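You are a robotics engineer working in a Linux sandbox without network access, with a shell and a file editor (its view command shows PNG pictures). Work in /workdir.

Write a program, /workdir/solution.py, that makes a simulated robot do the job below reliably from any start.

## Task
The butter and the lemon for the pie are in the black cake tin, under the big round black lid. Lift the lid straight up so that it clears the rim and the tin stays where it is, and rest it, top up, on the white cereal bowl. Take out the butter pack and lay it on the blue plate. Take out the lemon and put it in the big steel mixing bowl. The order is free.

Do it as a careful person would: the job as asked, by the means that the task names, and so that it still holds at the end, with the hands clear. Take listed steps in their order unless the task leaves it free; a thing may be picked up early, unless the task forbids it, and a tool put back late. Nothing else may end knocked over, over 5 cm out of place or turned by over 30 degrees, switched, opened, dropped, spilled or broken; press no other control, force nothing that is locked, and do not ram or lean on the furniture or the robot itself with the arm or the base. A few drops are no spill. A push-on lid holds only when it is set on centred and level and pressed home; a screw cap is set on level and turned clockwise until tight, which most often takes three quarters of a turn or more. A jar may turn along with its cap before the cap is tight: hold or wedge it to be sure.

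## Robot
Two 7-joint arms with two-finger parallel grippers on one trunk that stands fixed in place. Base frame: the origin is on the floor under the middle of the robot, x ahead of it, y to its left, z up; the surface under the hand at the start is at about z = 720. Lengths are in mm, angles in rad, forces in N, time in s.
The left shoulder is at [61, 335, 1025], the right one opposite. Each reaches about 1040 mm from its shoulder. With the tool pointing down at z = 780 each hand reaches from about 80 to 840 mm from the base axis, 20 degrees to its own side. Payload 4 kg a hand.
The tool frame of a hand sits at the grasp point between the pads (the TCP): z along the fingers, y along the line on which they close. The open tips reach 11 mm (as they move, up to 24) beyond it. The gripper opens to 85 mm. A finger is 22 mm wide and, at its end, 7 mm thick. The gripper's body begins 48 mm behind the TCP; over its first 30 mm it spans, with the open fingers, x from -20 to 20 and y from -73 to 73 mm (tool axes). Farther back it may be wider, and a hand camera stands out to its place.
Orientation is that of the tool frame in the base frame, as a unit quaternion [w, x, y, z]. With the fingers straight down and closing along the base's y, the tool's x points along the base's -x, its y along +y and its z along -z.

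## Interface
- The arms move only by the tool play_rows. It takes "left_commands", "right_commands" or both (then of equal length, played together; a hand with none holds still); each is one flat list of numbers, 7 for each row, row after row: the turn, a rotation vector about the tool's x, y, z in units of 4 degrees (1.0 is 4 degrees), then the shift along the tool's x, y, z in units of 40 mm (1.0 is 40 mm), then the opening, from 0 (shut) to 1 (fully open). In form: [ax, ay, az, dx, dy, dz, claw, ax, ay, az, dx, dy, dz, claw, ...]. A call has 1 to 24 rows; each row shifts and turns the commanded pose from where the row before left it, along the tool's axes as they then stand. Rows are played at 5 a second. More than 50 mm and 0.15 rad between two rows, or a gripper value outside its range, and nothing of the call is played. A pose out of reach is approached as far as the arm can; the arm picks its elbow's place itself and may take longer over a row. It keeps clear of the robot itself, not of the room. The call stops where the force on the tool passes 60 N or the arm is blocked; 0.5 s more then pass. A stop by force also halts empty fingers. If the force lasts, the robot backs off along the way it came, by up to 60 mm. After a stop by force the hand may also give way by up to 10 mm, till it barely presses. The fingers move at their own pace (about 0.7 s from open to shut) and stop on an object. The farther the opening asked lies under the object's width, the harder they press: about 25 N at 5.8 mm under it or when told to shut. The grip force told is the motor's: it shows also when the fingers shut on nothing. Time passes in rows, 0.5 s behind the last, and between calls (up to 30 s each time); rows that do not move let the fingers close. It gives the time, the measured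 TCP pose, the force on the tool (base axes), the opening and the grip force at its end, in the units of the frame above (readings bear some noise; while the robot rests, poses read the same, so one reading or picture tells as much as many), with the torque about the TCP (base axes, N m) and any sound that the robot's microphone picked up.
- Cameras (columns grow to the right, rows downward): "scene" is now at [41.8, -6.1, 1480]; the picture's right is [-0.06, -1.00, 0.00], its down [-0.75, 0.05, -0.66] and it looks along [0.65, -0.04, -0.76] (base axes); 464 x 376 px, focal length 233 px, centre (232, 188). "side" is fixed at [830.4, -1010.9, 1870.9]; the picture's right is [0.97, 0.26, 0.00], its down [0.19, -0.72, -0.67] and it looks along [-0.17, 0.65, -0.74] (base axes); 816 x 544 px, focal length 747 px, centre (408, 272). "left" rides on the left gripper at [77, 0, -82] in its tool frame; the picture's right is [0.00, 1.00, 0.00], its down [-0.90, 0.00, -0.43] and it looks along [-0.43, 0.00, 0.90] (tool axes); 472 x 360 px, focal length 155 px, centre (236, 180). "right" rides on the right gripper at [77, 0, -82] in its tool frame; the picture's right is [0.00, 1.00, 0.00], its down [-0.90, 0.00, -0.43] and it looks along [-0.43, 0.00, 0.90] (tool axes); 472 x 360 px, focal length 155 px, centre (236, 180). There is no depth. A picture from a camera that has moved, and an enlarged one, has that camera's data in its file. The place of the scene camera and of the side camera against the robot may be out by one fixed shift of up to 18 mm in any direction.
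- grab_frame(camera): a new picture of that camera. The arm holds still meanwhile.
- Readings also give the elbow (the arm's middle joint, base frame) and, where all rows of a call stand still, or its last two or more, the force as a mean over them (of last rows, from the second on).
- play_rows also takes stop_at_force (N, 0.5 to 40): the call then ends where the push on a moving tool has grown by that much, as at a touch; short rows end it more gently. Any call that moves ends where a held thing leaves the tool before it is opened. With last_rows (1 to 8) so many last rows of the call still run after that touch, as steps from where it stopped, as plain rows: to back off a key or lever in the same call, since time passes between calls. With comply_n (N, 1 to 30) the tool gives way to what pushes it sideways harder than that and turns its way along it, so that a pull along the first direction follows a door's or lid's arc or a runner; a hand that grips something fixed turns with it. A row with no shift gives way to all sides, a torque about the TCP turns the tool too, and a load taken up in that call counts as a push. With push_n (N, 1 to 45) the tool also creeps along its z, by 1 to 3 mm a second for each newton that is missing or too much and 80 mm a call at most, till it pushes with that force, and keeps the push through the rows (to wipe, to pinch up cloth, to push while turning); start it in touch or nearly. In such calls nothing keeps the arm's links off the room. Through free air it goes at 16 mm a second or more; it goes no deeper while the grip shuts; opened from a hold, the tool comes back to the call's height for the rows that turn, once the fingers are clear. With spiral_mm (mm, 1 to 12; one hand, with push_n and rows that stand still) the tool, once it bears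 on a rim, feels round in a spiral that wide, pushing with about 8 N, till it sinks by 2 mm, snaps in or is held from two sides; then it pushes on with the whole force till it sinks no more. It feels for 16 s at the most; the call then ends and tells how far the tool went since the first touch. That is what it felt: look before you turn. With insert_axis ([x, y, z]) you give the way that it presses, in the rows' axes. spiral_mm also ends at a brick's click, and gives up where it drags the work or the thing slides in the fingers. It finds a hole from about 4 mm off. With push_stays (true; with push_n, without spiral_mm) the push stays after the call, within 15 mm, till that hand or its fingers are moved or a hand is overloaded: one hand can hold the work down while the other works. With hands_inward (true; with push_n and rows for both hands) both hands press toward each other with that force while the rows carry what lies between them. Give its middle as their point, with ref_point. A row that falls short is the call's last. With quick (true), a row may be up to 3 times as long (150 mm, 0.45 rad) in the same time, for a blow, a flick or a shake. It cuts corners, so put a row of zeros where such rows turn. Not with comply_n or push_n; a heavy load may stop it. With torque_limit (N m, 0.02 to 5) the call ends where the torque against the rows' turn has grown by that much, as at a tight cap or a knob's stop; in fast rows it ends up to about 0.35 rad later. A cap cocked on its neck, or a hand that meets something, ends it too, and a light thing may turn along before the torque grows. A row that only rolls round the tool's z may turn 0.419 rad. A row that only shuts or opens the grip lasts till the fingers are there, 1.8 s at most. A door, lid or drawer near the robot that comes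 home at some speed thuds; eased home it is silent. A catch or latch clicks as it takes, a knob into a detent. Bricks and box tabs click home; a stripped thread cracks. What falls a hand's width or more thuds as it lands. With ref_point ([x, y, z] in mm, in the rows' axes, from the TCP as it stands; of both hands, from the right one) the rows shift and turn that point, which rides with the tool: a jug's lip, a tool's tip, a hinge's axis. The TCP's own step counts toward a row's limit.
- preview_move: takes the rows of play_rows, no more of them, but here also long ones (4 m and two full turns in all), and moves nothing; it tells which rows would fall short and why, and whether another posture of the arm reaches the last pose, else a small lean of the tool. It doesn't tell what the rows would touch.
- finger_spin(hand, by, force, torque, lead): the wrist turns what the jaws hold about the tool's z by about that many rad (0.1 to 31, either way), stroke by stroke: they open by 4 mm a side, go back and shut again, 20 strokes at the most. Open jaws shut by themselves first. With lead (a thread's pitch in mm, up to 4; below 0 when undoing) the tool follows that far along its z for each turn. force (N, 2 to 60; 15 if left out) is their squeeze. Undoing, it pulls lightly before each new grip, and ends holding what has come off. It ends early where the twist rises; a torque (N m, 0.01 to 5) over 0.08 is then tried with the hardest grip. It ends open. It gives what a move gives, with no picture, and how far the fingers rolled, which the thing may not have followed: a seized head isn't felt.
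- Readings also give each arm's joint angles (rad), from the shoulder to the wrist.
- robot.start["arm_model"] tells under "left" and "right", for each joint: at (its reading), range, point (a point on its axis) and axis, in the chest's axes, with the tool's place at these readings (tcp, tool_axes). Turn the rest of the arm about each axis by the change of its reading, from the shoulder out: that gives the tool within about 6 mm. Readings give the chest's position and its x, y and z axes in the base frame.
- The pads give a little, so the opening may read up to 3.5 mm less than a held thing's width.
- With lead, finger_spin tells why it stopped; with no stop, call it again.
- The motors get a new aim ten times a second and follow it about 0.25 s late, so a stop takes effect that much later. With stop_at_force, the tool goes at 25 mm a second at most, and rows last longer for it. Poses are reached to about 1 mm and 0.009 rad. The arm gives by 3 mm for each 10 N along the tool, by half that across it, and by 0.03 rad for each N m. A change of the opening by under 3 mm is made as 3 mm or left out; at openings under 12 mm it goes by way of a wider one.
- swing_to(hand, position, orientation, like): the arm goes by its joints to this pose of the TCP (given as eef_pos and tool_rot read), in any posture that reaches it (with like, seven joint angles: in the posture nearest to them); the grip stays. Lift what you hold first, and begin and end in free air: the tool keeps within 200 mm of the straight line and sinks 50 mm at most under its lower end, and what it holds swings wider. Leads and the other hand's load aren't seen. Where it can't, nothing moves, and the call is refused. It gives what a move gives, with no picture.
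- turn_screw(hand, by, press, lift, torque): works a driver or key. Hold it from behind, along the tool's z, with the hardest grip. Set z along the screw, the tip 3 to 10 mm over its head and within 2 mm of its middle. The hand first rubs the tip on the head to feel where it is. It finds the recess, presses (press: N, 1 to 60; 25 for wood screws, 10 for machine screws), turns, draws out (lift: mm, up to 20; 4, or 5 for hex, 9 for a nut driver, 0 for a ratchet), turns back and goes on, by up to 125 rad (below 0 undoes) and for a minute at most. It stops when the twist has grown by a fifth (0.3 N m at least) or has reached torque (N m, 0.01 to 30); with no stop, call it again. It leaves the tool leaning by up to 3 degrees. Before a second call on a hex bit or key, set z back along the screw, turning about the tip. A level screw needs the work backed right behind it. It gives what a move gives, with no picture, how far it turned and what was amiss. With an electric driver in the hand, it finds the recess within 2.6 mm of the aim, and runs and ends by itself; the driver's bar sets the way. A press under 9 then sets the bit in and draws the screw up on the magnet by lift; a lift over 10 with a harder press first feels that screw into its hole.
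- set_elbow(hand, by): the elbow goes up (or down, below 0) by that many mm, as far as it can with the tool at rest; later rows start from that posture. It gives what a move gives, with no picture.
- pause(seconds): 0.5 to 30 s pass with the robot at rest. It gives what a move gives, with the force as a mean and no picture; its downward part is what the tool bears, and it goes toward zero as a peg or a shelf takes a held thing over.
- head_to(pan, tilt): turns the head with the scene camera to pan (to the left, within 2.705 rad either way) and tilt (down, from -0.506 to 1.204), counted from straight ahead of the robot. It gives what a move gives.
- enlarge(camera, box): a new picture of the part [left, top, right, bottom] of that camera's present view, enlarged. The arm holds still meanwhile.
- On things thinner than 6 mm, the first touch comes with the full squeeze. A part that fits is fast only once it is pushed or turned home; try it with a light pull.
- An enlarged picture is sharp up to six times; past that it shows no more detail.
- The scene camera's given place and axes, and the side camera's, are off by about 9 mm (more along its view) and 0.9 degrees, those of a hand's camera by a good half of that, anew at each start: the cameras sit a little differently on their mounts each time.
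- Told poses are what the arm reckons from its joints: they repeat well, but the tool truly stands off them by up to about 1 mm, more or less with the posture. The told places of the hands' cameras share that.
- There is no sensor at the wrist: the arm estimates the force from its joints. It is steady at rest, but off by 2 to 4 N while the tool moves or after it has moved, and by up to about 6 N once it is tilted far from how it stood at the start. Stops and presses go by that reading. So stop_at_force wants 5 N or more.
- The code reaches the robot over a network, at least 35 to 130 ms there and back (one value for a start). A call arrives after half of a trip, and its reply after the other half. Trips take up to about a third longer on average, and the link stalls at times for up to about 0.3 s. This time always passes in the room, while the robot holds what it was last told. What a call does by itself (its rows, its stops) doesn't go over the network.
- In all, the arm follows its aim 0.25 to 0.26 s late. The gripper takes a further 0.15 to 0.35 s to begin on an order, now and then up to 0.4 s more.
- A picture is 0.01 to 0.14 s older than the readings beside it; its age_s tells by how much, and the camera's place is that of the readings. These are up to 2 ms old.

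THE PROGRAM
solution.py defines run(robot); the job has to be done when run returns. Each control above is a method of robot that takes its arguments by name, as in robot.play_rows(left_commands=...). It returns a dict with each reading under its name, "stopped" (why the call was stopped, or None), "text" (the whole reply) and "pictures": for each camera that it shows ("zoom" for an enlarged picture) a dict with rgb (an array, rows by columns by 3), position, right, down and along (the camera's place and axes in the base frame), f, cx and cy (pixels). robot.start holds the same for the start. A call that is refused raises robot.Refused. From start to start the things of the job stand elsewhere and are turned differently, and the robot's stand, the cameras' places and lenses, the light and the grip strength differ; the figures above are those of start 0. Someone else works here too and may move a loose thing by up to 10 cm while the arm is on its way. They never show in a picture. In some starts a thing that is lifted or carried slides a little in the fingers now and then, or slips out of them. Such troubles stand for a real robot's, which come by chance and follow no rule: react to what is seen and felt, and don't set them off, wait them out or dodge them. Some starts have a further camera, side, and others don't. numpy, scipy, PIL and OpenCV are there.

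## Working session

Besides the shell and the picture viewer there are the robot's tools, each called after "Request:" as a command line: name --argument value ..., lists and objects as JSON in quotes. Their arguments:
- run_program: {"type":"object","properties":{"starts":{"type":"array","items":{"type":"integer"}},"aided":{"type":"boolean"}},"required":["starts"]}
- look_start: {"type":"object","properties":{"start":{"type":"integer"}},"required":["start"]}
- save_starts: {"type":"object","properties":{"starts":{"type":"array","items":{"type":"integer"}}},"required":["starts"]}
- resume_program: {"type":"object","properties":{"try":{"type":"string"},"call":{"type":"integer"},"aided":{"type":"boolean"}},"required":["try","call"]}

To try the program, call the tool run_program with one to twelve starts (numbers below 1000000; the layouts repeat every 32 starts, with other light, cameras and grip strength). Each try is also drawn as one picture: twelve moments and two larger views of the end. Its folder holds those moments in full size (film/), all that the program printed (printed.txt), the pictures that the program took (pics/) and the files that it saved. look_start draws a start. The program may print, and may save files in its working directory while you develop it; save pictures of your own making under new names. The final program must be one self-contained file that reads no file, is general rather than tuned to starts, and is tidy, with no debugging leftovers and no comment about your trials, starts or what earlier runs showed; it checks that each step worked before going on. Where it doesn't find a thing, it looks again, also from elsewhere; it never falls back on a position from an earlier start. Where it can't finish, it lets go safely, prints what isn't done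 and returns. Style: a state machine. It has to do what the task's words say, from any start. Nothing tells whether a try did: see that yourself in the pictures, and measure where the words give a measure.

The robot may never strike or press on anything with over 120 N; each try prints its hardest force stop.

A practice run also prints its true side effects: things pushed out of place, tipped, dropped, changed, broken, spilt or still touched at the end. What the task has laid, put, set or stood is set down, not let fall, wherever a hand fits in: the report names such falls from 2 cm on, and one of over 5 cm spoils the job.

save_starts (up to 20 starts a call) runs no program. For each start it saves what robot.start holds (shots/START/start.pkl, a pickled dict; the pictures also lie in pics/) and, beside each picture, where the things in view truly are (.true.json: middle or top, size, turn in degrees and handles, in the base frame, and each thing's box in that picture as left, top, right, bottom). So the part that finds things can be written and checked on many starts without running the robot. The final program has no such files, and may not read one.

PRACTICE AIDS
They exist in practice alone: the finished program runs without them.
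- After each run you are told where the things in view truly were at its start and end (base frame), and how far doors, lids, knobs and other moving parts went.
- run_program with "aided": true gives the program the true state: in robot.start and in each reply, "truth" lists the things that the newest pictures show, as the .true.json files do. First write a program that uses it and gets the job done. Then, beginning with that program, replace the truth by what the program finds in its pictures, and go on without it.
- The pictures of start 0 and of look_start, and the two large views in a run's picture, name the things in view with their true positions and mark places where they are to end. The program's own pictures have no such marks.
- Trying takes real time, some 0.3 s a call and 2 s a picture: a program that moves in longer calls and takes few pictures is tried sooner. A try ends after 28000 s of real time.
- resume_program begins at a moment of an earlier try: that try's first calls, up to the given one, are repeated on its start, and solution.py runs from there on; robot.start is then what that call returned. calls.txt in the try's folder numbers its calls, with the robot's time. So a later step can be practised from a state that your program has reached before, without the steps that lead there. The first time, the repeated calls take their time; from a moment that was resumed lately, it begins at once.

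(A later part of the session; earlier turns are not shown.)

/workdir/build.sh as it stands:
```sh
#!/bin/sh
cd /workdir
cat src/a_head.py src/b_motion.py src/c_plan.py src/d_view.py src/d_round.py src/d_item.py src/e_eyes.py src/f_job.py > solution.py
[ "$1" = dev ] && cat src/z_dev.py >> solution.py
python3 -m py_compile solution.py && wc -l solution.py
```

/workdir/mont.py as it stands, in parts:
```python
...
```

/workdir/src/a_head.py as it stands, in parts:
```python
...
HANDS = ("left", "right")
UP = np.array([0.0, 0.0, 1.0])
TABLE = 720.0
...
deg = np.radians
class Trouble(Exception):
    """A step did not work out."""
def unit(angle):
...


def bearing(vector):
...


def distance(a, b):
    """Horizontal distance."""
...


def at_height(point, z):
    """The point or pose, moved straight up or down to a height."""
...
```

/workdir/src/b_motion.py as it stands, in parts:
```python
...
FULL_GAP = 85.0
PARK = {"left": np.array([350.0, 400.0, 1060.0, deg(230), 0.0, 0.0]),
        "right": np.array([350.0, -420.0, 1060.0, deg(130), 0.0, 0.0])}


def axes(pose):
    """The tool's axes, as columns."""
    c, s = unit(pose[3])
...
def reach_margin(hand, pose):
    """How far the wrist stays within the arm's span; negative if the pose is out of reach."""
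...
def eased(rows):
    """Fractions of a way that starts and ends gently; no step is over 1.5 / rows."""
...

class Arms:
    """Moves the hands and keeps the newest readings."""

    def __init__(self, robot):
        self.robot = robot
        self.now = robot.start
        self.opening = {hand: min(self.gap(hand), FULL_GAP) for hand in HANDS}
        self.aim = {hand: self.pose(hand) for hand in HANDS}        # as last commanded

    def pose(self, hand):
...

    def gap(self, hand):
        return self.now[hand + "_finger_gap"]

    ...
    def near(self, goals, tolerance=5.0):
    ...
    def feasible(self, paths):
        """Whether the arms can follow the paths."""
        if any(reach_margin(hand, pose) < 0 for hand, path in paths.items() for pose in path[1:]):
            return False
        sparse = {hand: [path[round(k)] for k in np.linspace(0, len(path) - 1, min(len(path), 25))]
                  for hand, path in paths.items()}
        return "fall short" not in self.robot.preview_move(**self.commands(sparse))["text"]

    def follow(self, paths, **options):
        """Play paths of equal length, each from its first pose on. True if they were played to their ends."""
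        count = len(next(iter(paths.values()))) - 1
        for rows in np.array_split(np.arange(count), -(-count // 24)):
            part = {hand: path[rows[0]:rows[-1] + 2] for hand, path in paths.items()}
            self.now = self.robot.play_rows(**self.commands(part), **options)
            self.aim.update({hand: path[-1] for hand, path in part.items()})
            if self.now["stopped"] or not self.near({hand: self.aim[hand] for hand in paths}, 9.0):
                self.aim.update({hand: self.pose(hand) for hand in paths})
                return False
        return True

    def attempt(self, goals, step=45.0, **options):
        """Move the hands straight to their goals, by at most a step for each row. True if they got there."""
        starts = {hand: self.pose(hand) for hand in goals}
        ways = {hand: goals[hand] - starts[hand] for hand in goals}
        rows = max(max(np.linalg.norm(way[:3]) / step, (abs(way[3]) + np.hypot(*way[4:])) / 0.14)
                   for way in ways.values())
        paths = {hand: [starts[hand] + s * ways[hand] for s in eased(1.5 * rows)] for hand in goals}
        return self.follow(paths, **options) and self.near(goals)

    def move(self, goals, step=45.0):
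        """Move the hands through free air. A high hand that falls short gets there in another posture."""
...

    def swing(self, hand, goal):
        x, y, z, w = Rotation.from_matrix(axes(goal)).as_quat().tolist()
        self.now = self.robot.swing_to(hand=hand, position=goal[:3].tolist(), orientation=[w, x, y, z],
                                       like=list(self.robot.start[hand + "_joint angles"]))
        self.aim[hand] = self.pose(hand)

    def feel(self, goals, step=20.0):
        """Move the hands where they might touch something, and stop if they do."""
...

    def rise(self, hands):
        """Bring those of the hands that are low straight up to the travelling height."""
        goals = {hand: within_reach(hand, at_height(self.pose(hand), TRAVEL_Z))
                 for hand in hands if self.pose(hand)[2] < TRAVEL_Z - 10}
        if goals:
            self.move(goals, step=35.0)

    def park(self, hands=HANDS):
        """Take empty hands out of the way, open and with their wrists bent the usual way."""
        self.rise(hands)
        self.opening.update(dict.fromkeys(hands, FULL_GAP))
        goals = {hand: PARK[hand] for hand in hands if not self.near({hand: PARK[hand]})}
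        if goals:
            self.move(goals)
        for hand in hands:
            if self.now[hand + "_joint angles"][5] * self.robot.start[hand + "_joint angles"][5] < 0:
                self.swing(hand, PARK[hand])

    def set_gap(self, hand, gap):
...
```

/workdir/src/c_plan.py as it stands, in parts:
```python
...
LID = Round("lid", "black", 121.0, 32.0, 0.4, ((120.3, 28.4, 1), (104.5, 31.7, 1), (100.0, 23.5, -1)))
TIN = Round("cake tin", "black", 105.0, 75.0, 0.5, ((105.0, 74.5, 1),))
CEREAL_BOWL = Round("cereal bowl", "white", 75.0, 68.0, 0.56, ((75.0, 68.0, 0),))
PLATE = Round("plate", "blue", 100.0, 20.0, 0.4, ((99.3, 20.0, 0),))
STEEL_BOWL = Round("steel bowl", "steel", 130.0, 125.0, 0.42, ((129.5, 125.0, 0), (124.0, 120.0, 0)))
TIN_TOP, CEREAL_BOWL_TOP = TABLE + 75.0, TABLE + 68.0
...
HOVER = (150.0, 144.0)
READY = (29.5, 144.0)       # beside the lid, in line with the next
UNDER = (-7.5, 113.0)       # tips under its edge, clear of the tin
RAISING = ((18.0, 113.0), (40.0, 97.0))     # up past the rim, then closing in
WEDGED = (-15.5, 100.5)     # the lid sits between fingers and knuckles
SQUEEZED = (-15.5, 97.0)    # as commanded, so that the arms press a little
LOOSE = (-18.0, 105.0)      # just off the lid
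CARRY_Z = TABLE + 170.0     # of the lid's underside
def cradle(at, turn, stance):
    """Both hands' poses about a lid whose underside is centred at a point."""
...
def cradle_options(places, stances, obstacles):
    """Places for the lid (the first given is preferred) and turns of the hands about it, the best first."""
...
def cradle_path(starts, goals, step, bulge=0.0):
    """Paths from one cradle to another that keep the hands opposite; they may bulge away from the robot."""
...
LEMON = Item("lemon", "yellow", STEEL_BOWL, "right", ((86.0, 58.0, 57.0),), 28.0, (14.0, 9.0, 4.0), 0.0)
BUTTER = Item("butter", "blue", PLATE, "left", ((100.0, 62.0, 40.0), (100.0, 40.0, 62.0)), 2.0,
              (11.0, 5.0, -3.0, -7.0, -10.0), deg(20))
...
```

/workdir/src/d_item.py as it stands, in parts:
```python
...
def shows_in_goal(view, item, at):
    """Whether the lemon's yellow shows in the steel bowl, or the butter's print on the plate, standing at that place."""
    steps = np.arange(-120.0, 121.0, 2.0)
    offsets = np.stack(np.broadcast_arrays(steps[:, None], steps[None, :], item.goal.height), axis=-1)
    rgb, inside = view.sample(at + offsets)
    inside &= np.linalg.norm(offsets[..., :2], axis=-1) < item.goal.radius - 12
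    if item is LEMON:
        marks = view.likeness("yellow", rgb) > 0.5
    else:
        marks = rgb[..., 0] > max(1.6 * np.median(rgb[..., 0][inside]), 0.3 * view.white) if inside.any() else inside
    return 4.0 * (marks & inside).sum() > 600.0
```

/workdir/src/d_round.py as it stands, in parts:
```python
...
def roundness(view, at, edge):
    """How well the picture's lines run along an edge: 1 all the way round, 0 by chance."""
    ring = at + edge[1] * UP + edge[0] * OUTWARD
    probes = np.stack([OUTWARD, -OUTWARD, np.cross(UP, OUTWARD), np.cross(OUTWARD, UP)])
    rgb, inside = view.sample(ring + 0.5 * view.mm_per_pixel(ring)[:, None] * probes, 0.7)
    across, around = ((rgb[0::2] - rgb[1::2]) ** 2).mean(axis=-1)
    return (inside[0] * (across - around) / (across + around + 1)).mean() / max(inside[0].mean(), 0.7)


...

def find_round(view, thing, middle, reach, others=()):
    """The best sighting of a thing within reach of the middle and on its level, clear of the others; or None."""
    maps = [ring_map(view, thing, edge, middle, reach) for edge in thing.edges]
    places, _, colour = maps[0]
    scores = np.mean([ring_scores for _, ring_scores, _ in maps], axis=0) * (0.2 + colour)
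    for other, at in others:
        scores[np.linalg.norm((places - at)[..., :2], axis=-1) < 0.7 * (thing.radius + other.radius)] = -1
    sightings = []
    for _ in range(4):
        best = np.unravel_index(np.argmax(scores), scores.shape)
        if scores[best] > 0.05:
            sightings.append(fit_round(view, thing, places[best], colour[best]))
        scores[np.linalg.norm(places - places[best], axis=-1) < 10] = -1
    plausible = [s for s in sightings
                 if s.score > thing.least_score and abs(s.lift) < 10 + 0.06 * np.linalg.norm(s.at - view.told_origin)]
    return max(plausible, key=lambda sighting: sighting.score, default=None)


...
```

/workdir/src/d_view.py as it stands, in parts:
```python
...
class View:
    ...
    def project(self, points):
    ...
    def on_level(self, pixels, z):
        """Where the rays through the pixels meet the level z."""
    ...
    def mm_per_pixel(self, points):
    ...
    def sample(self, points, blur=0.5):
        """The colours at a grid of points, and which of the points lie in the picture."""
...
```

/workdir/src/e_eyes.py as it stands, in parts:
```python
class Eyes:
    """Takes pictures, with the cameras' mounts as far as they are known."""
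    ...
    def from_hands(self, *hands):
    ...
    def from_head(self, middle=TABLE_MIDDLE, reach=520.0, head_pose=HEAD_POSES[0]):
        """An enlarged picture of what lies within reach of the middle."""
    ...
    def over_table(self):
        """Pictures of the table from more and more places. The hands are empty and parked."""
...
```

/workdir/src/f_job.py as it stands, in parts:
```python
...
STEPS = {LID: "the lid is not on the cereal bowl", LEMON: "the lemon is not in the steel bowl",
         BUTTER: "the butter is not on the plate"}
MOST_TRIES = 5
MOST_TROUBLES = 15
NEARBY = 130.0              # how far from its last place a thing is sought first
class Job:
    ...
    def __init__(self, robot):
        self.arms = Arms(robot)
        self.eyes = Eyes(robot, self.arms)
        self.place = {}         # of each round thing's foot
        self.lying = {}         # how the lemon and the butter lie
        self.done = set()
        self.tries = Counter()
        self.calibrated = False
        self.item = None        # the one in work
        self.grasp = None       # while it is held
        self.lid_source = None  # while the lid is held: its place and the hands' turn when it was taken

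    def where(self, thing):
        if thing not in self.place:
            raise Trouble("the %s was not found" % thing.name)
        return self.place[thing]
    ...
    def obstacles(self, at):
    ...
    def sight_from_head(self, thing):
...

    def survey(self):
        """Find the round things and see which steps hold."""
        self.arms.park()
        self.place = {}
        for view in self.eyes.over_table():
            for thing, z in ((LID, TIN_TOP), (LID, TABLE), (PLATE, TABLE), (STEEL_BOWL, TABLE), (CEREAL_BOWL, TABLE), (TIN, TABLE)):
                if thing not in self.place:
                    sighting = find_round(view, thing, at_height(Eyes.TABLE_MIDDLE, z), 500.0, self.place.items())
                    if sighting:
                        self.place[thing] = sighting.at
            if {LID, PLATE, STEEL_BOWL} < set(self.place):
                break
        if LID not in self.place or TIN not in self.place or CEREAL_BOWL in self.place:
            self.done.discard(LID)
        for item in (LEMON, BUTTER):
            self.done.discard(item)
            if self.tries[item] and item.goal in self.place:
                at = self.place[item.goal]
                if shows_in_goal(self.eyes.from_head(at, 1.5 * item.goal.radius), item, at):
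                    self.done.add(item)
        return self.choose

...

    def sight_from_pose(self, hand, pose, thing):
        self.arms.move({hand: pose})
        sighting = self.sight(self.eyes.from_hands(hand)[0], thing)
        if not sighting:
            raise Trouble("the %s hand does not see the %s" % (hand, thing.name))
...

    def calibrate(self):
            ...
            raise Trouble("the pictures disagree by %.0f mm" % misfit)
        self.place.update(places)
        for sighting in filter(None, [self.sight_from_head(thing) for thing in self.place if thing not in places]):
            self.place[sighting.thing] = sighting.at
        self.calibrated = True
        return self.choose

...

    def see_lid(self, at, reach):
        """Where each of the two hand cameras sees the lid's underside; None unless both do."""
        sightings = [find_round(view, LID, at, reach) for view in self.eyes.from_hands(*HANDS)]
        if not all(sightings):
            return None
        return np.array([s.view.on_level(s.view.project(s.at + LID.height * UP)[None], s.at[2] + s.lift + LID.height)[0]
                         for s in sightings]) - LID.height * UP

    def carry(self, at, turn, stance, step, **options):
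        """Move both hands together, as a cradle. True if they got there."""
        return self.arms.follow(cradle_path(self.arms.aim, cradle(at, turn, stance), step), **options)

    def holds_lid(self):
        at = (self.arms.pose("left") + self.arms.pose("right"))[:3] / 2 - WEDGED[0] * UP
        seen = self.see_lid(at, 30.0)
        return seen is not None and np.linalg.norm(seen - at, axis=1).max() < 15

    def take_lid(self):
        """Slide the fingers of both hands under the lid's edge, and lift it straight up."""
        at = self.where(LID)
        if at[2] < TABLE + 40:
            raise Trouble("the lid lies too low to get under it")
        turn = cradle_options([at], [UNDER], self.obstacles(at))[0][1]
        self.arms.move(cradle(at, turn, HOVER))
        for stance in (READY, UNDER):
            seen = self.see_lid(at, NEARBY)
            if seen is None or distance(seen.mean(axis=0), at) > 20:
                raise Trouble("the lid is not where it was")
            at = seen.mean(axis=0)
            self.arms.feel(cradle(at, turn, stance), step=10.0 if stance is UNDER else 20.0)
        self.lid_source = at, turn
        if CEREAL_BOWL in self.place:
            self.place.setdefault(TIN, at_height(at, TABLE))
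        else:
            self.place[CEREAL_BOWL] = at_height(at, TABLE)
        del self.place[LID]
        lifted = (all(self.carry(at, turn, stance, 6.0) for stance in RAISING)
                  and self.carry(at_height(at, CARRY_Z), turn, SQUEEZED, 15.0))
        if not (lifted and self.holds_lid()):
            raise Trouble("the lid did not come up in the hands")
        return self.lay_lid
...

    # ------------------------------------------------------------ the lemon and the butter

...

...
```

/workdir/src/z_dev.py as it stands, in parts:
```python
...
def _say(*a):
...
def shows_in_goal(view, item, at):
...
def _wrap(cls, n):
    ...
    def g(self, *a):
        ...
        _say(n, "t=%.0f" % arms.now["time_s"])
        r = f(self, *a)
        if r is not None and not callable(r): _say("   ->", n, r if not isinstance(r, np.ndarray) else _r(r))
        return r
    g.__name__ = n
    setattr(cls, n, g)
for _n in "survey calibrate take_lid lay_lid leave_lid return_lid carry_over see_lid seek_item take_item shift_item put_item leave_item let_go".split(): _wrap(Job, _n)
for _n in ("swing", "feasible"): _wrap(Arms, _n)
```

```bash
cd /workdir && python3 - <<'E'
import re
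def sub(path, old, new, count=1):
    s = open(path).read()
    assert s.count(old) >= 1, (path, old)
    assert count != 1 or s.count(old) == 1, (path, old)
    open(path, 'w').write(s.replace(old, new))

B = 'src/b_motion.py'
sub(B, '''        "right": np.array([350.0, -420.0, 1060.0, deg(130), 0.0, 0.0])}
''', '''        "right": np.array([350.0, -420.0, 1060.0, deg(130), 0.0, 0.0])}
# Joint angles of either parked arm. With the elbows out, hands that lean inward keep their wrists within range.
ELBOW_UP = (-0.3, 0.0, 0.0, 1.8, 0.0, 1.3, 2.5)
ELBOW_OUT = (-1.25, 0.87, -2.05, 1.8, 0.75, 1.78, 1.45)
''')
sub(B, '''class Arms:
''', '''def straight_paths(starts, goals, step):
    """Paths of equal length for the hands, with at most a step between two poses."""
    ways = {hand: goals[hand] - starts[hand] for hand in goals}
    rows = max(max(np.linalg.norm(way[:3]) / step, (abs(way[3]) + np.hypot(*way[4:])) / 0.14) for way in ways.values())
    return {hand: [starts[hand] + s * ways[hand] for s in eased(1.5 * rows)] for hand in goals}


class Arms:
''')
sub(B, '''        self.aim = {hand: self.pose(hand) for hand in HANDS}        # as last commanded
''', '''        self.aim = self.poses()         # as last commanded
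''')
sub(B, '''    def gap(self, hand):''', '''    def poses(self):
        return {hand: self.pose(hand) for hand in HANDS}

    def gap(self, hand):''')
sub(B, '''                self.aim.update({hand: self.pose(hand) for hand in paths})
                return False
        return True
''', '''                self.aim.update(self.reached(part))
                return False
        return True

    def reached(self, paths):
        """The poses up to which the hands have followed their paths."""
        fine = {hand: np.concatenate([np.linspace(a, b, 20) for a, b in zip(path, path[1:])])
                for hand, path in paths.items()}
        nearest = np.argmin(sum(((poses - self.pose(hand))[:, :3] ** 2).sum(axis=1) for hand, poses in fine.items()))
        return {hand: poses[nearest] for hand, poses in fine.items()}
''')
sub(B, '''        starts = {hand: self.pose(hand) for hand in goals}
        ways = {hand: goals[hand] - starts[hand] for hand in goals}
        rows = max(max(np.linalg.norm(way[:3]) / step, (abs(way[3]) + np.hypot(*way[4:])) / 0.14)
                   for way in ways.values())
        paths = {hand: [starts[hand] + s * ways[hand] for s in eased(1.5 * rows)] for hand in goals}
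        return self.follow(paths, **options) and self.near(goals)
''', '''        return self.follow(straight_paths(self.poses(), goals, step), **options) and self.near(goals)
''')
sub(B, '''    def swing(self, hand, goal):
        x, y, z, w = Rotation.from_matrix(axes(goal)).as_quat().tolist()
        self.now = self.robot.swing_to(hand=hand, position=goal[:3].tolist(), orientation=[w, x, y, z],
                                       like=list(self.robot.start[hand + "_joint angles"]))
''', '''    def swing(self, hand, goal, posture=ELBOW_UP):
        x, y, z, w = Rotation.from_matrix(axes(goal)).as_quat().tolist()
        self.now = self.robot.swing_to(hand=hand, position=goal[:3].tolist(), orientation=[w, x, y, z],
                                       like=list(posture))
''')
sub(B, '''    def park(self, hands=HANDS):
        """Take empty hands out of the way, open and with their wrists bent the usual way."""
        self.rise(hands)
        self.opening.update(dict.fromkeys(hands, FULL_GAP))
        goals = {hand: PARK[hand] for hand in hands if not self.near({hand: PARK[hand]})}
        if goals:
            self.move(goals)
        for hand in hands:
            if self.now[hand + "_joint angles"][5] * self.robot.start[hand + "_joint angles"][5] < 0:
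                self.swing(hand, PARK[hand])
''', '''    def park(self, hands=HANDS, posture=ELBOW_UP):
        """Take empty hands out of the way, open and with the arms in a known posture."""
        self.rise(hands)
        self.opening.update(dict.fromkeys(hands, FULL_GAP))
        goals = {hand: PARK[hand] for hand in hands if not self.near({hand: PARK[hand]})}
        goals = {hand: goal for hand, goal in goals.items()
                 if self.feasible(straight_paths(self.poses(), {hand: goal}, 45.0))}
        if goals:
            self.move(goals)
        for hand in hands:
            wrist_off = np.abs(np.subtract(self.now[hand + "_joint angles"], posture)[4:]).max()
            if wrist_off > 0.5 or not self.near({hand: PARK[hand]}):
                self.swing(hand, PARK[hand], posture)
''')

R = 'src/d_round.py'
sub(R, '''    rgb, inside = view.sample(ring + 0.5 * view.mm_per_pixel(ring)[:, None] * probes, 0.7)
''', '''    pixels = max(1.8 / view.mm_per_pixel(ring.mean(axis=0)), 1.0)       # between opposite probes
    rgb, inside = view.sample(ring + 0.5 * pixels * view.mm_per_pixel(ring)[:, None] * probes, 0.7 * pixels)
''')
sub(R, '''def find_round(view, thing, middle, reach, others=()):''', '''def find_round(view, thing, middle, reach, others=(), leniency=0.0):''')
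sub(R, '''    plausible = [s for s in sightings
                 if s.score > thing.least_score and abs(s.lift) < 10 + 0.06 * np.linalg.norm(s.at - view.told_origin)]
''', '''    plausible = [s for s in sightings if s.score > thing.least_score - leniency
                 and abs(s.lift) < 10 + 0.06 * np.linalg.norm(s.at - view.told_origin)]
''')

J = 'src/f_job.py'
s = open(J).read()
a = s.index('    def survey(self):'); b = s.index('    def sight_from_pose(')
s = s[:a] + '''    def under_lid(self, lid):
        """The thing that a lid at this place lies on, going by the last places; at first that is the tin."""
        for thing in (TIN, CEREAL_BOWL):
            if lid[2] > TABLE + 40 and distance(self.place.get(thing, lid), lid) < 110:
                return thing
        return None

    def find_things(self):
        """Look over the table, from ever new places, till all the round things are found."""
        found = {}
        for view in self.eyes.over_table():
            for thing, z in ((LID, TIN_TOP), (LID, TABLE), (PLATE, TABLE), (STEEL_BOWL, TABLE), (TIN, TABLE),
                             (CEREAL_BOWL, TABLE)):
                if LID in found and thing is self.under_lid(found[LID]):
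                    found[thing] = at_height(found[LID], TABLE)
                elif thing not in found:
                    sighting = find_round(view, thing, at_height(Eyes.TABLE_MIDDLE, z), 500.0, found.items())
                    if sighting:
                        found[thing] = sighting.at
            if len(found) == 5:
                break
        self.place.pop(LID, None)
        self.place.update(found)

    def survey(self):
        """Find the round things and see which steps hold."""
        self.arms.park()
        self.find_things()
        if LID not in self.place or self.under_lid(self.place[LID]) is not CEREAL_BOWL:
            self.done.discard(LID)
        for item in (LEMON, BUTTER):
            self.done.discard(item)
            if self.tries[item] and item.goal in self.place:
                at = self.place[item.goal]
                if shows_in_goal(self.eyes.from_head(at, 1.5 * item.goal.radius), item, at):
                    self.done.add(item)
        return self.choose

    def choose(self):
        """Begin the open step that was tried least."""
        if not self.calibrated:
            steps = ["cameras"]
        elif LID in self.place and self.under_lid(self.place[LID]) is TIN:
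            steps = [LID]
        else:
            steps = [step for step in STEPS if step not in self.done]
        step = min(steps, key=self.tries.__getitem__, default=None)
        if step is None or self.tries[step] == MOST_TRIES:
            return None
        self.tries[step] += 1
        if step == "cameras":
            return self.calibrate
        if step is LID:
            return self.take_lid
        self.item = step
        return self.seek_item

''' + s[b:]
s = s.replace('''        self.place.update(places)
        for sighting in filter(None, [self.sight_from_head(thing) for thing in self.place if thing not in places]):
            self.place[sighting.thing] = sighting.at
''', '''        self.place.update(places)
        for sighting in filter(None, [self.sight_from_head(thing) for thing in (PLATE, STEEL_BOWL) if thing in self.place]):
            self.place[sighting.thing] = sighting.at
''')
a = s.index('    def see_lid('); b = s.index('    # ------------------------------------------------------------ the lemon and the butter')
s = s[:a] + '''    def see_lid(self, at, reach):
        """Where the hand cameras see the middle of the lid's underside: a row for each one that does."""
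        points = []
        for view in self.eyes.from_hands(*HANDS):
            sighting = find_round(view, LID, at, reach, leniency=0.15)
            if sighting:
                top = sighting.at + LID.height * UP
                points.append(view.on_level(view.project(top)[None], top[2] + sighting.lift)[0] - LID.height * UP)
        return np.array(points)

    def lid_rests(self, at):
        """Whether the lid is seen to lie level at that place."""
        seen = self.see_lid(at, 40.0)
        return len(seen) > 0 and np.abs(seen[:, 2] - at[2]).max() < 4.5

    def holds_lid(self):
        """Whether the lid keeps the hands apart, or is seen between them."""
        left, right = self.arms.poses().values()
        if distance(left, right) - distance(*self.arms.aim.values()) > 4.0:
            return True
        at = (left + right)[:3] / 2 - WEDGED[0] * UP
        return any(np.linalg.norm(point - at) < 15 for point in self.see_lid(at, 30.0))

    def carry(self, at, turn, stance, step, **options):
        """Move both hands together, as a cradle. True if they got there."""
        return self.arms.follow(cradle_path(self.arms.aim, cradle(at, turn, stance), step), **options)

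    def take_lid(self):
        """Slide the fingers of both hands under the lid's edge, and lift it straight up."""
        at = self.where(LID)
        support = self.under_lid(at)
        if support is None:
            raise Trouble("the fingers cannot get under the lid where it lies")
        at = at_height(at, TABLE + support.height)
        turn = cradle_options([at], [UNDER], self.obstacles(at))[0][1]
        self.arms.park(posture=ELBOW_OUT)
        self.arms.move(cradle(at, turn, HOVER))
        if support is CEREAL_BOWL:
            self.place[LID] = at
            return self.leave_lid
        for stance in (READY, UNDER):
            seen = self.see_lid(at, NEARBY)
            if not len(seen) or distance(seen.mean(axis=0), at) > 20:
                raise Trouble("the lid is not where it was")
            at = seen.mean(axis=0)
            self.at_lid = True
            self.arms.feel(cradle(at, turn, stance), step=10.0 if stance is UNDER else 20.0)
        self.lid_source = at, turn
        self.place[TIN] = at_height(at, TABLE)
        del self.place[LID]
        lifted = (all(self.carry(at, turn, stance, 6.0) for stance in RAISING)
                  and self.carry(at_height(at, CARRY_Z), turn, SQUEEZED, 15.0))
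        if not (lifted and self.holds_lid()):
            raise Trouble("the lid did not come up in the hands")
        return self.lay_lid

    def carry_over(self, options):
        """Carry the lid over the first of the places that the arms can get to. Gives that place and turn."""
        for (at, turn), bulge in itertools.product(options[:30], (0.0, 60.0, 120.0)):
            paths = cradle_path(self.arms.aim, cradle(at_height(at, CARRY_Z), turn, SQUEEZED), 30.0, bulge)
            if self.arms.feasible({hand: path + [cradle(at, turn, READY)[hand]] for hand, path in paths.items()}):
                if not self.arms.follow(paths):
                    raise Trouble("the hands were stopped while they carried the lid")
                return at, turn
        raise Trouble("the hands find no way to carry the lid")

    def cereal_bowl_moved(self):
        sighting = self.sight_from_head(CEREAL_BOWL)
        moved = sighting and distance(sighting.at, self.place[CEREAL_BOWL]) > 10
        if moved:
            self.place[CEREAL_BOWL] = sighting.at
        return moved

    def lay_lid(self):
        """Lower the lid onto the cereal bowl, and let go only if it stays there when the hands ease off."""
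        self.cereal_bowl_moved()
        for _ in range(3):
            bowl = self.place[CEREAL_BOWL]
            aside = np.array([*unit(bearing(bowl - self.place[TIN])), 0.0])
            places = [at_height(bowl, CEREAL_BOWL_TOP) + off_centre * aside for off_centre in (0, 4, 8, 12, 16)]
            at, turn = self.carry_over(cradle_options(places, [WEDGED, LOOSE], self.obstacles(bowl)))
            if not self.holds_lid():
                raise Trouble("the lid is not in the hands")
            if self.cereal_bowl_moved():
                continue
            if self.carry(at + 12 * UP, turn, SQUEEZED, 20.0, stop_at_force=15):
                self.carry(at - 2 * UP, turn, SQUEEZED, 4.0, stop_at_force=12)
            if self.arms.near(cradle(at, turn, WEDGED), 8.0):
                self.carry(at, turn, LOOSE, 4.0)
                if self.lid_rests(at):
                    self.lid_source = None
                    self.place[LID] = at
                    self.carry(at, turn, READY, 14.0)
                    self.at_lid = False
                    self.arms.move(cradle(at, turn, HOVER))
                    return self.leave_lid
                self.carry(at, turn, SQUEEZED, 4.0)
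            self.carry(at_height(at, CARRY_Z), turn, SQUEEZED, 15.0)
            self.carry_over([self.lid_source])
            self.cereal_bowl_moved()
        raise Trouble("the lid does not come to rest on the cereal bowl")

    def leave_lid(self):
        """With the hands above the lid, see that it lies well."""
        if not self.lid_rests(self.place[LID]):
            raise Trouble("the lid does not lie level on the cereal bowl")
        self.done.add(LID)
        self.arms.park()
        return self.choose

    def return_lid(self):
        """Put the lid back where it was taken from."""
        at, turn = self.carry_over([self.lid_source])
        for stance in (*RAISING[::-1], UNDER):
            if not self.carry(at, turn, stance, 8.0, stop_at_force=20):
                break

''' + s[b:]
s = s.replace('''        self.lid_source = None  # while the lid is held: its place and the hands' turn when it was taken
''', '''        self.lid_source = None  # while the lid is held: its place and the hands' turn when it was taken
        self.at_lid = False     # while the fingers may be under the lid's edge
''')
s = s.replace('''        self.lid_source = None
        if self.grasp and''', '''        self.lid_source = None
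        if self.at_lid:
            self.arms.back_out(HANDS, 48.0)
            self.at_lid = False
        if self.grasp and''')
s = s.replace('MOST_TROUBLES = 15', 'MOST_TROUBLES = 25')
open(J, 'w').write(s)
sub(B, '''    def rise(self, hands):''', '''    def back_out(self, hands, by):
        """Draw the hands back along their fingers."""
        poses = {hand: self.pose(hand) for hand in hands}
        self.attempt({hand: pose - [*(by * axes(pose)[:, 2]), 0, 0, 0] for hand, pose in poses.items()}, step=14.0)

    def rise(self, hands):''')
D = 'src/z_dev.py'
sub(D, '''for _n in "survey calibrate take_lid lay_lid leave_lid return_lid carry_over see_lid''', '''for _n in "survey calibrate take_lid lay_lid leave_lid return_lid carry_over see_lid holds_lid''')
sub(D, '''        r = f(self, *a)
''', '''        r = f(self, *a)
        if n in ("carry_over", "swing", "lay_lid"): _say("   joints", [np.round(arms.now[h + "_joint angles"], 1).tolist() for h in HANDS])
''')
E
./build.sh dev && awk 'length>120{print FILENAME": "FNR}' src/[a-f]_*.py
```

```text
1282 solution.py
src/d_item.py: 58
src/e_job0.py: 20
src/e_job0.py: 85
src/e_job0.py: 133
src/e_job0.py: 145
src/e_job0.py: 146
src/f_job.py: 134
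```

```bash
cd /workdir && cat > edit.py <<'E'
def sub(path, old, new):
    s = open(path).read()
    assert s.count(old) == 1, (path, s.count(old), old)
    open(path, 'w').write(s.replace(old, new))
A,B,C,V,R,I,EY,J,D=['src/'+n+'.py' for n in 'a_head b_motion c_plan d_view d_round d_item e_eyes f_job z_dev'.split()]
E
python3 - <<'E'
from edit import *
sub(B,'''        if any(reach_margin(hand, pose) < 0 for hand, path in paths.items() for pose in path[1:]):
            return False
''','')
sub(J,'''            if self.arms.feasible({hand: path + [cradle(at, turn, READY)[hand]] for hand, path in paths.items()}):
''','''            whole = {hand: path + [cradle(at, turn, READY)[hand]] for hand, path in paths.items()}
            margin = min(reach_margin(hand, pose) for hand, path in whole.items() for pose in path[1:])
            if margin > 0 and self.arms.feasible(whole):
''')
sub(J,'''        return any(np.linalg.norm(point - at) < 15 for point in self.see_lid(at, 30.0))''','''        return any(np.linalg.norm(point - at) < 25 for point in self.see_lid(at, 30.0))''')
sub(J,'''        for sighting in filter(None, [self.sight_from_head(thing) for thing in (PLATE, STEEL_BOWL) if thing in self.place]):
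            self.place[sighting.thing] = sighting.at
''','''        for thing in {PLATE, STEEL_BOWL} & set(self.place):
            sighting = self.sight_from_head(thing)
            if sighting:
                self.place[thing] = sighting.at
'''.replace('{PLATE, STEEL_BOWL} & set(self.place)','(PLATE, STEEL_BOWL)').replace('sighting = self.sight_from_head(thing)','sighting = thing in self.place and self.sight_from_head(thing)'))
sub(I,'''    """Whether the lemon's yellow shows in the steel bowl, or the butter's print on the plate, standing at that place."""''','''    """Whether the lemon's yellow or the butter's print shows in its goal, which stands at that place."""''')
E
./build.sh dev
```

```text
1284 solution.py
```

Request:
run_program --starts '[67,75,88,73]'

```text
start 67: the program ran to its end; ended at 252 s after 154 calls; force stops 0; side effects: none; picture: runs/036_start67/film.png
truly, at the start (base frame, mm): pail lid middle [350.0, 150.0, 811.0], turned -90.0 degrees; cereal bowl middle [286.0, -202.0, 754.0], turned -164.0 degrees; side plate middle [598.0, 295.0, 730.0], turned 18.0 degrees; steel mixing bowl middle [860.0, -116.0, 782.0], turned -162.0 degrees; cake tin middle [350.0, 150.0, 757.0], turned -90.0 degrees
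truly, at the end (base frame, mm): pail lid middle [283.0, -203.0, 804.0], turned -89.0 degrees; cereal bowl middle [286.0, -202.0, 754.0], turned -164.0 degrees; butter pack middle [597.0, 295.0, 746.0], turned 0.0 degrees; side plate middle [598.0, 295.0, 730.0], turned 18.0 degrees; lemon middle [847.0, -117.0, 752.0]; steel mixing bowl middle [860.0, -116.0, 782.0], turned -162.0 degrees; cake tin middle [350.0, 150.0, 757.0], turned -90.0 degrees
Done.

start 75: the program ran to its end; ended at 209 s after 129 calls; force stops 0; side effects: none; picture: runs/036_start75/film.png
truly, at the start (base frame, mm): pail lid middle [450.0, 100.0, 811.0], turned -90.0 degrees; cereal bowl middle [428.0, -129.0, 754.0], turned 142.0 degrees; side plate middle [710.0, 150.0, 730.0], turned -90.0 degrees; steel mixing bowl middle [806.0, -142.0, 782.0], turned -30.0 degrees; cake tin middle [450.0, 100.0, 757.0], turned -90.0 degrees
truly, at the end (base frame, mm): pail lid middle [429.0, -131.0, 804.0], turned -26.0 degrees; cereal bowl middle [428.0, -129.0, 754.0], turned 143.0 degrees; butter pack middle [450.0, 124.0, 744.0], turned -1.0 degrees; side plate middle [710.0, 150.0, 730.0], turned -90.0 degrees; lemon middle [832.0, -137.0, 752.0]; steel mixing bowl middle [806.0, -142.0, 782.0], turned -30.0 degrees; cake tin middle [450.0, 100.0, 757.0], turned -90.0 degrees
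shift_item: a hand met something on its way: stopped in row 3 (left hand): the force on the tool changed by as much as was asked; the commanded pose now lies on the row's line, as far along as the tool got
Done.

start 88: the program ran to its end; ended at 284 s after 172 calls; force stops 0; side effects: none; picture: runs/036_start88/film.png
truly, at the start (base frame, mm): pail lid middle [450.0, 50.0, 811.0], turned -90.0 degrees; cereal bowl middle [408.0, -176.0, 754.0], turned 56.0 degrees; side plate middle [694.0, 208.0, 730.0], turned -19.0 degrees; steel mixing bowl middle [768.0, -230.0, 782.0], turned 104.0 degrees; cake tin middle [450.0, 50.0, 757.0], turned -90.0 degrees
truly, at the end (base frame, mm): pail lid middle [409.0, -173.0, 804.0], turned -36.0 degrees; cereal bowl middle [408.0, -176.0, 754.0], turned 56.0 degrees; butter pack middle [697.0, 209.0, 746.0], turned -11.0 degrees; side plate middle [694.0, 208.0, 730.0], turned -19.0 degrees; lemon middle [779.0, -232.0, 752.0]; steel mixing bowl middle [768.0, -230.0, 782.0], turned 104.0 degrees
take_item: a hand met something on its way: stopped in row 7 (left hand): the force on the tool changed by as much as was asked; the commanded pose now lies on the row's line, as far along as the tool got
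Done.

start 73: the program ran to its end; ended at 332 s after 197 calls; force stops 0; side effects: none; picture: runs/036_start73/film.png
truly, at the start (base frame, mm): pail lid middle [550.0, 100.0, 811.0], turned -90.0 degrees; cereal bowl middle [574.0, -143.0, 754.0], turned 149.0 degrees; side plate middle [788.0, 245.0, 730.0], turned 4.0 degrees; steel mixing bowl middle [961.0, -129.0, 782.0], turned 21.0 degrees
truly, at the end (base frame, mm): pail lid middle [574.0, -155.0, 804.0], turned -84.0 degrees; cereal bowl middle [574.0, -143.0, 754.0], turned 149.0 degrees; butter pack middle [789.0, 246.0, 746.0], turned -9.0 degrees; side plate middle [788.0, 245.0, 730.0], turned 4.0 degrees; lemon middle [1007.0, -124.0, 756.0]; steel mixing bowl middle [961.0, -129.0, 782.0], turned 21.0 degrees
put_item: a hand did not get to its place: stopped in row 8 (left hand): the held thing left the tool; the commanded pose is now the measured one
Done.
```

```bash
cd /workdir; for s in 75 88 73; do echo "=== $s"; sed -n '/^leave_item/,$p' runs/036_start$s/dev.txt | cut -c1-230 | grep -v feasible; done
```

```text
=== 75
leave_item t=168
   shows right lemon True
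seek_item t=177
   find left cake tin ([448.5, 104.1, 720.0], -8.0, 0.85)
   item left lemon None
   item left butter ([449.5, 142.1, 744.0], 0, (100.0, 62.0, 40.0))
take_item t=184
   find left cake tin ([449.9, 99.4, 720.0], -1.0, 0.78)
   item left butter ([450.1, 141.3, 744.0], -1, (100.0, 62.0, 40.0))
   follow True {} [('left', [449.5, 141.6, 873.0], [-0.6, 0.3, 0.0], [0.1, -0.2, -0.4], 76.3, 0.1)] None
   follow True {'stop_at_force': 12} [('left', [450.3, 141.5, 772.3], [0.2, 0.2, -0.4], [0.1, -1.2, 0.9], 76.3, 0.0)] None
   follow True {} [('left', [450.4, 141.9, 772.7], [0.1, 0.4, 0.4], [0.4, -1.4, 0.5], 60.7, 9.0)] None
shift_item t=195
   follow True {} [('left', [449.8, 140.9, 777.1], [-0.3, -0.4, -1.6], [-1.0, 0.0, -4.2], 60.7, 8.9)] None
   follow False {'stop_at_force': 12} [('left', [451.2, 123.9, 782.6], [1.3, 24.5, 3.9], [0.9, -0.9, 3.3], 58.8, 0.5)] stopped in row 3 (left hand): the force on the tool changed by as much as was asked; the commanded pose now lie
let_go t=198
survey t=199
   find scene lid ([426.6, -132.3, 795.0], -2.8, 0.88)
   find scene plate ([707.5, 148.0, 720.0], -5.1, 0.88)
   find scene steel bowl ([807.4, -143.5, 720.0], -3.3, 0.82)
   find scene cake tin ([449.3, 98.1, 720.0], -1.3, 0.86)
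   shows scene lemon True
   shows scene butter True
=== 88
leave_item t=168
   shows right lemon True
seek_item t=178
   find left cake tin ([449.5, 55.7, 720.0], -7.4, 0.86)
   item left lemon None
   item left butter ([450.4, 91.7, 744.0], 0, (100.0, 62.0, 40.0))
take_item t=186
   find left cake tin ([452.0, 56.4, 720.0], -9.5, 0.71)
   item left butter ([449.8, 91.5, 744.0], 0, (100.0, 62.0, 40.0))
   follow True {} [('left', [449.8, 91.0, 872.6], [-0.0, -0.5, 0.1], [-0.4, -0.3, -1.5], 85.0, 0.1)] None
   follow False {'stop_at_force': 12} [('left', [449.6, 91.5, 794.2], [-0.2, 0.0, 21.5], [-0.4, -0.7, 1.2], 85.0, 0.5)] stopped in row 7 (left hand): the force on the tool changed by as much as was asked; the commanded pose now li
let_go t=194
survey t=195
swing t=203
   joints [[-0.1, -0.0, 0.1, 1.8, 0.0, 1.3, 2.5], [-0.6, -0.0, -0.3, 1.8, 0.0, 1.3, 2.6]]
   find scene lid ([404.0, -169.7, 795.0], -7.0, 0.83)
   find scene plate ([696.2, 208.6, 720.0], 3.7, 0.83)
   find scene steel bowl ([767.9, -229.5, 720.0], 0.7, 0.73)
   find scene cake tin ([451.0, 51.3, 720.0], -3.0, 0.88)
   shows scene lemon True
   shows scene butter False
seek_item t=209
   find left cake tin ([448.4, 46.1, 720.0], -7.6, 0.85)
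   item left lemon None
   item left butter ([450.4, 91.7, 744.0], 0, (100.0, 62.0, 40.0))
take_item t=219
   find left cake tin ([450.7, 51.0, 720.0], -1.0, 0.71)
   item left butter ([450.0, 91.7, 744.0], -1, (100.0, 62.0, 40.0))
   follow True {} [('left', [450.5, 91.3, 872.6], [0.5, -0.4, 0.0], [0.1, -0.4, -2.0], 76.3, 0.0)] None
   follow True {'stop_at_force': 12} [('left', [448.9, 92.1, 772.7], [-1.1, 0.4, -0.0], [0.3, -1.5, -0.7], 76.3, 0.1)] None
   follow True {} [('left', [448.9, 91.8, 772.7], [0.0, -0.3, 0.0], [0.4, -2.2, -0.5], 61.2, 5.7)] None
shift_item t=231
   follow True {} [('left', [450.4, 92.0, 778.1], [0.4, 0.3, -0.6], [0.0, -1.6, -4.2], 60.9, 5.4)] None
   follow True {'stop_at_force': 12} [('left', [450.5, 50.7, 779.3], [-0.2, -0.3, 0.6], [0.2, -0.5, -4.2], 60.9, 5.3)] None
   follow False {'stop_at_force': 6} [('left', [451.0, 50.7, 772.6], [0.3, -0.3, 2.9], [-1.2, -0.5, -3.6], 60.9, 5.4)] stopped in row 5 (left hand): the force on the tool changed by as much as was asked; the commanded pose now lie
   follow True {} [('left', [451.1, 50.6, 772.7], [0.1, -0.1, 0.1], [-1.1, -0.4, -1.2], 82.9, 0.0)] None
   find left cake tin ([450.1, 55.5, 720.0], -5.8, 0.65)
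   item left butter ([451.8, 52.0, 744.0], 0, (100.0, 62.0, 40.0))
take_item t=240
   find left cake tin ([450.4, 51.3, 720.0], -0.5, 0.7)
   item left butter ([451.1, 52.7, 744.0], -1, (100.0, 62.0, 40.0))
   follow True {} [('left', [448.2, 52.9, 851.2], [-0.2, 0.2, -0.4], [0.9, -0.2, -1.4], 82.9, 0.0)] None
   follow True {'stop_at_force': 12} [('left', [448.8, 53.5, 750.9], [0.4, 0.8, -0.4], [0.1, -0.1, -0.9], 82.9, 0.0)] None
   follow True {} [('left', [449.0, 52.4, 751.9], [0.2, -1.1, 1.0], [0.0, -0.9, 0.7], 61.2, 7.4)] None
put_item t=252
   find left plate ([696.9, 208.5, 720.0], 2.1, 0.88)
   find left plate ([695.8, 207.9, 720.0], -3.9, 0.53)
   follow True {'stop_at_force': 8} [('left', [694.1, 209.4, 802.3], [-0.2, 0.4, -1.0], [-0.8, -1.3, -3.3], 60.9, 6.6)] None
   find left plate ([694.3, 208.7, 720.0], 0.3, 0.66)
   follow True {'stop_at_force': 8} [('left', [694.3, 208.6, 773.5], [0.0, -0.4, 0.2], [0.0, -0.5, -3.3], 60.9, 6.7)] None
   follow False {'stop_at_force': 6} [('left', [694.2, 209.3, 766.3], [-0.1, 0.3, 16.0], [-0.7, 0.2, -2.2], 60.9, 6.8)] stopped in row 7 (left hand): the force on the tool changed by as much as was asked; the commanded pose now li
   follow True {} [('left', [694.3, 209.3, 766.4], [0.1, 0.0, 0.1], [-0.6, 0.0, -0.7], 83.6, 0.1)] None
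leave_item t=272
   shows left butter True
survey t=282
   find scene lid ([404.1, -169.7, 795.0], -6.9, 0.83)
   find scene plate ([696.3, 208.5, 720.0], 3.3, 0.85)
   find scene steel bowl ([768.0, -229.6, 720.0], 0.9, 0.74)
   find scene cake tin ([451.1, 51.4, 720.0], -2.6, 0.89)
   shows scene lemon True
   shows scene butter True
=== 73
leave_item t=215
   shows right lemon True
seek_item t=226
   find left cake tin ([549.6, 100.8, 720.0], -1.3, 0.89)
   item left lemon None
   item left butter ([548.4, 142.7, 744.0], 0, (100.0, 62.0, 40.0))
take_item t=234
   find left cake tin ([549.8, 101.2, 720.0], -0.8, 0.79)
   item left butter ([549.0, 141.7, 744.0], 1, (100.0, 62.0, 40.0))
   follow True {} [('left', [549.3, 141.9, 873.3], [0.3, 0.2, 0.1], [-1.0, -0.5, 0.0], 76.2, 0.1)] None
   follow True {'stop_at_force': 12} [('left', [548.0, 141.2, 772.4], [-1.0, -0.5, -0.3], [0.2, -0.9, -0.2], 76.2, 0.0)] None
   follow True {} [('left', [548.0, 140.9, 772.7], [0.0, -0.3, 0.3], [0.5, -1.5, 0.2], 61.0, 4.3)] None
shift_item t=245
   follow True {} [('left', [549.5, 142.6, 777.5], [0.5, 0.9, -1.2], [0.7, -0.3, -2.0], 61.0, 3.8)] None
   follow True {'stop_at_force': 12} [('left', [549.6, 100.3, 779.3], [-0.2, -0.9, 0.6], [-1.6, -0.2, -2.5], 61.0, 4.3)] None
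   follow False {'stop_at_force': 6} [('left', [549.7, 101.2, 772.8], [-0.1, -0.0, 3.1], [-1.2, -0.5, -1.2], 61.0, 4.7)] stopped in row 5 (left hand): the force on the tool changed by as much as was asked; the commanded pose now l
   follow True {} [('left', [549.9, 101.1, 773.0], [0.2, -0.1, 0.2], [-1.2, -0.5, 1.0], 82.9, 0.0)] None
   find left cake tin ([549.5, 101.0, 720.0], -1.2, 0.65)
   item left butter ([550.5, 103.0, 744.0], 0, (100.0, 62.0, 40.0))
take_item t=254
   find left cake tin ([549.9, 101.3, 720.0], -1.2, 0.76)
   item left butter ([549.6, 103.3, 744.0], 1, (100.0, 62.0, 40.0))
   follow True {} [('left', [547.1, 103.2, 851.8], [0.2, -0.0, 0.1], [1.3, -2.0, -0.7], 82.9, 0.0)] None
   follow True {'stop_at_force': 12} [('left', [546.7, 103.7, 751.1], [-0.2, 0.5, -0.2], [1.3, 0.1, -0.3], 82.9, 0.1)] None
   follow True {} [('left', [546.9, 103.1, 751.6], [0.2, -0.6, 0.5], [-0.1, -1.5, 1.2], 61.0, 5.6)] None
put_item t=266
   follow False {} [('left', [546.6, 103.1, 916.3], [-0.3, -0.1, -3.7], [0.4, 0.9, 0.0], 58.8, 0.2)] stopped in row 8 (left hand): the held thing left the tool; the commanded pose is now the measured one
let_go t=268
survey t=269
   find scene lid ([567.2, -153.1, 795.0], -6.6, 0.84)
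   find scene plate ([781.5, 244.4, 720.0], -8.2, 0.82)
   find scene steel bowl ([952.3, -126.7, 720.0], -10.8, 0.8)
   find scene cake tin ([548.5, 100.5, 720.0], -3.4, 0.79)
   shows scene lemon True
   shows scene butter False
seek_item t=277
   find left cake tin ([549.5, 101.1, 720.0], -1.5, 0.9)
   item left lemon None
   item left butter ([553.7, 104.8, 744.0], 1, (100.0, 62.0, 40.0))
take_item t=287
   find left cake tin ([549.8, 101.4, 720.0], -1.0, 0.7)
   item left butter ([553.6, 105.0, 744.0], 1, (100.0, 62.0, 40.0))
   follow True {} [('left', [550.8, 104.7, 851.8], [-0.1, -0.2, 0.0], [1.4, 0.7, -0.5], 84.7, 0.2)] None
   follow True {'stop_at_force': 12} [('left', [551.2, 105.2, 751.4], [0.3, 0.3, 0.1], [0.6, -0.5, -0.6], 84.7, 0.0)] None
   follow True {} [('left', [551.0, 104.7, 751.2], [-0.2, -0.5, -0.2], [1.1, -1.3, 0.2], 61.0, 5.4)] None
put_item t=299
   find left plate ([787.6, 245.8, 720.0], 0.1, 0.92)
   find left plate ([787.6, 245.9, 720.0], 0.5, 0.49)
   follow True {'stop_at_force': 8} [('left', [785.1, 245.2, 803.1], [0.1, -1.0, -0.2], [0.5, -1.2, -2.3], 60.7, 5.0)] None
   find left plate ([788.1, 245.5, 720.0], -0.4, 0.61)
   follow True {'stop_at_force': 8} [('left', [784.7, 247.3, 772.6], [-0.3, 1.1, -0.7], [0.8, -1.0, -2.1], 60.7, 4.7)] None
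   follow False {'stop_at_force': 6} [('left', [785.6, 246.4, 758.3], [0.6, 0.2, 8.0], [0.0, -0.6, -2.2], 60.7, 4.9)] stopped in row 11 (left hand): the force on the tool changed by as much as was asked; the commanded pose now lie
   follow True {} [('left', [785.3, 246.5, 758.6], [-0.3, 0.1, 0.3], [0.5, -1.1, -0.5], 82.9, 0.1)] None
leave_item t=320
   shows left butter True
survey t=330
   find scene lid ([567.1, -153.1, 795.0], -6.2, 0.83)
   find scene plate ([781.6, 244.3, 720.0], -8.2, 0.82)
   find scene steel bowl ([952.4, -126.7, 720.0], -11.0, 0.8)
   find scene cake tin ([548.5, 100.6, 720.0], -2.6, 0.77)
   shows scene lemon True
   shows scene butter True
```

```bash
cd /workdir && ls runs/036_start75/pics | grep png | tail -9 | tr '\n' ' '; ls runs/036_start88/pics | grep png | tail -22 | tr '\n' ' '; ls runs/036_start73/pics | grep png | tail -14 | tr '\n' ' '; L=$(ls runs/036_start75/pics/*zoom.png | tail -1); python3 mont.py v/m.png 3 0 $L $(ls runs/036_start88/pics/*zoom.png | tail -4 | head -1) $(ls runs/036_start88/pics/*zoom.png | tail -1) $(ls runs/036_start73/pics/*zoom.png | tail -1)  $(ls runs/036_start67/pics/*zoom.png | tail -1) $(ls runs/032_start43/pics/*zoom.png | tail -1)
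```

```text
116_right.png 119_right.png 120_zoom.png 127_right.png 134_left.png 138_left.png 151_zoom.png 152_zoom.png 154_zoom.png 112_right.png 113_zoom.png 117_right.png 120_right.png 121_zoom.png 129_right.png 137_left.png 140_left.png 151_zoom.png 152_zoom.png 153_zoom.png 157_left.png 161_left.png 173_left.png 176_left.png 184_left.png 187_left.png 191_left.png 197_left.png 202_zoom.png 203_zoom.png 204_zoom.png 180_left.png 183_left.png 194_zoom.png 195_zoom.png 197_zoom.png 201_left.png 204_left.png 212_left.png 215_left.png 219_left.png 225_left.png 230_zoom.png 231_zoom.png 232_zoom.png 
```

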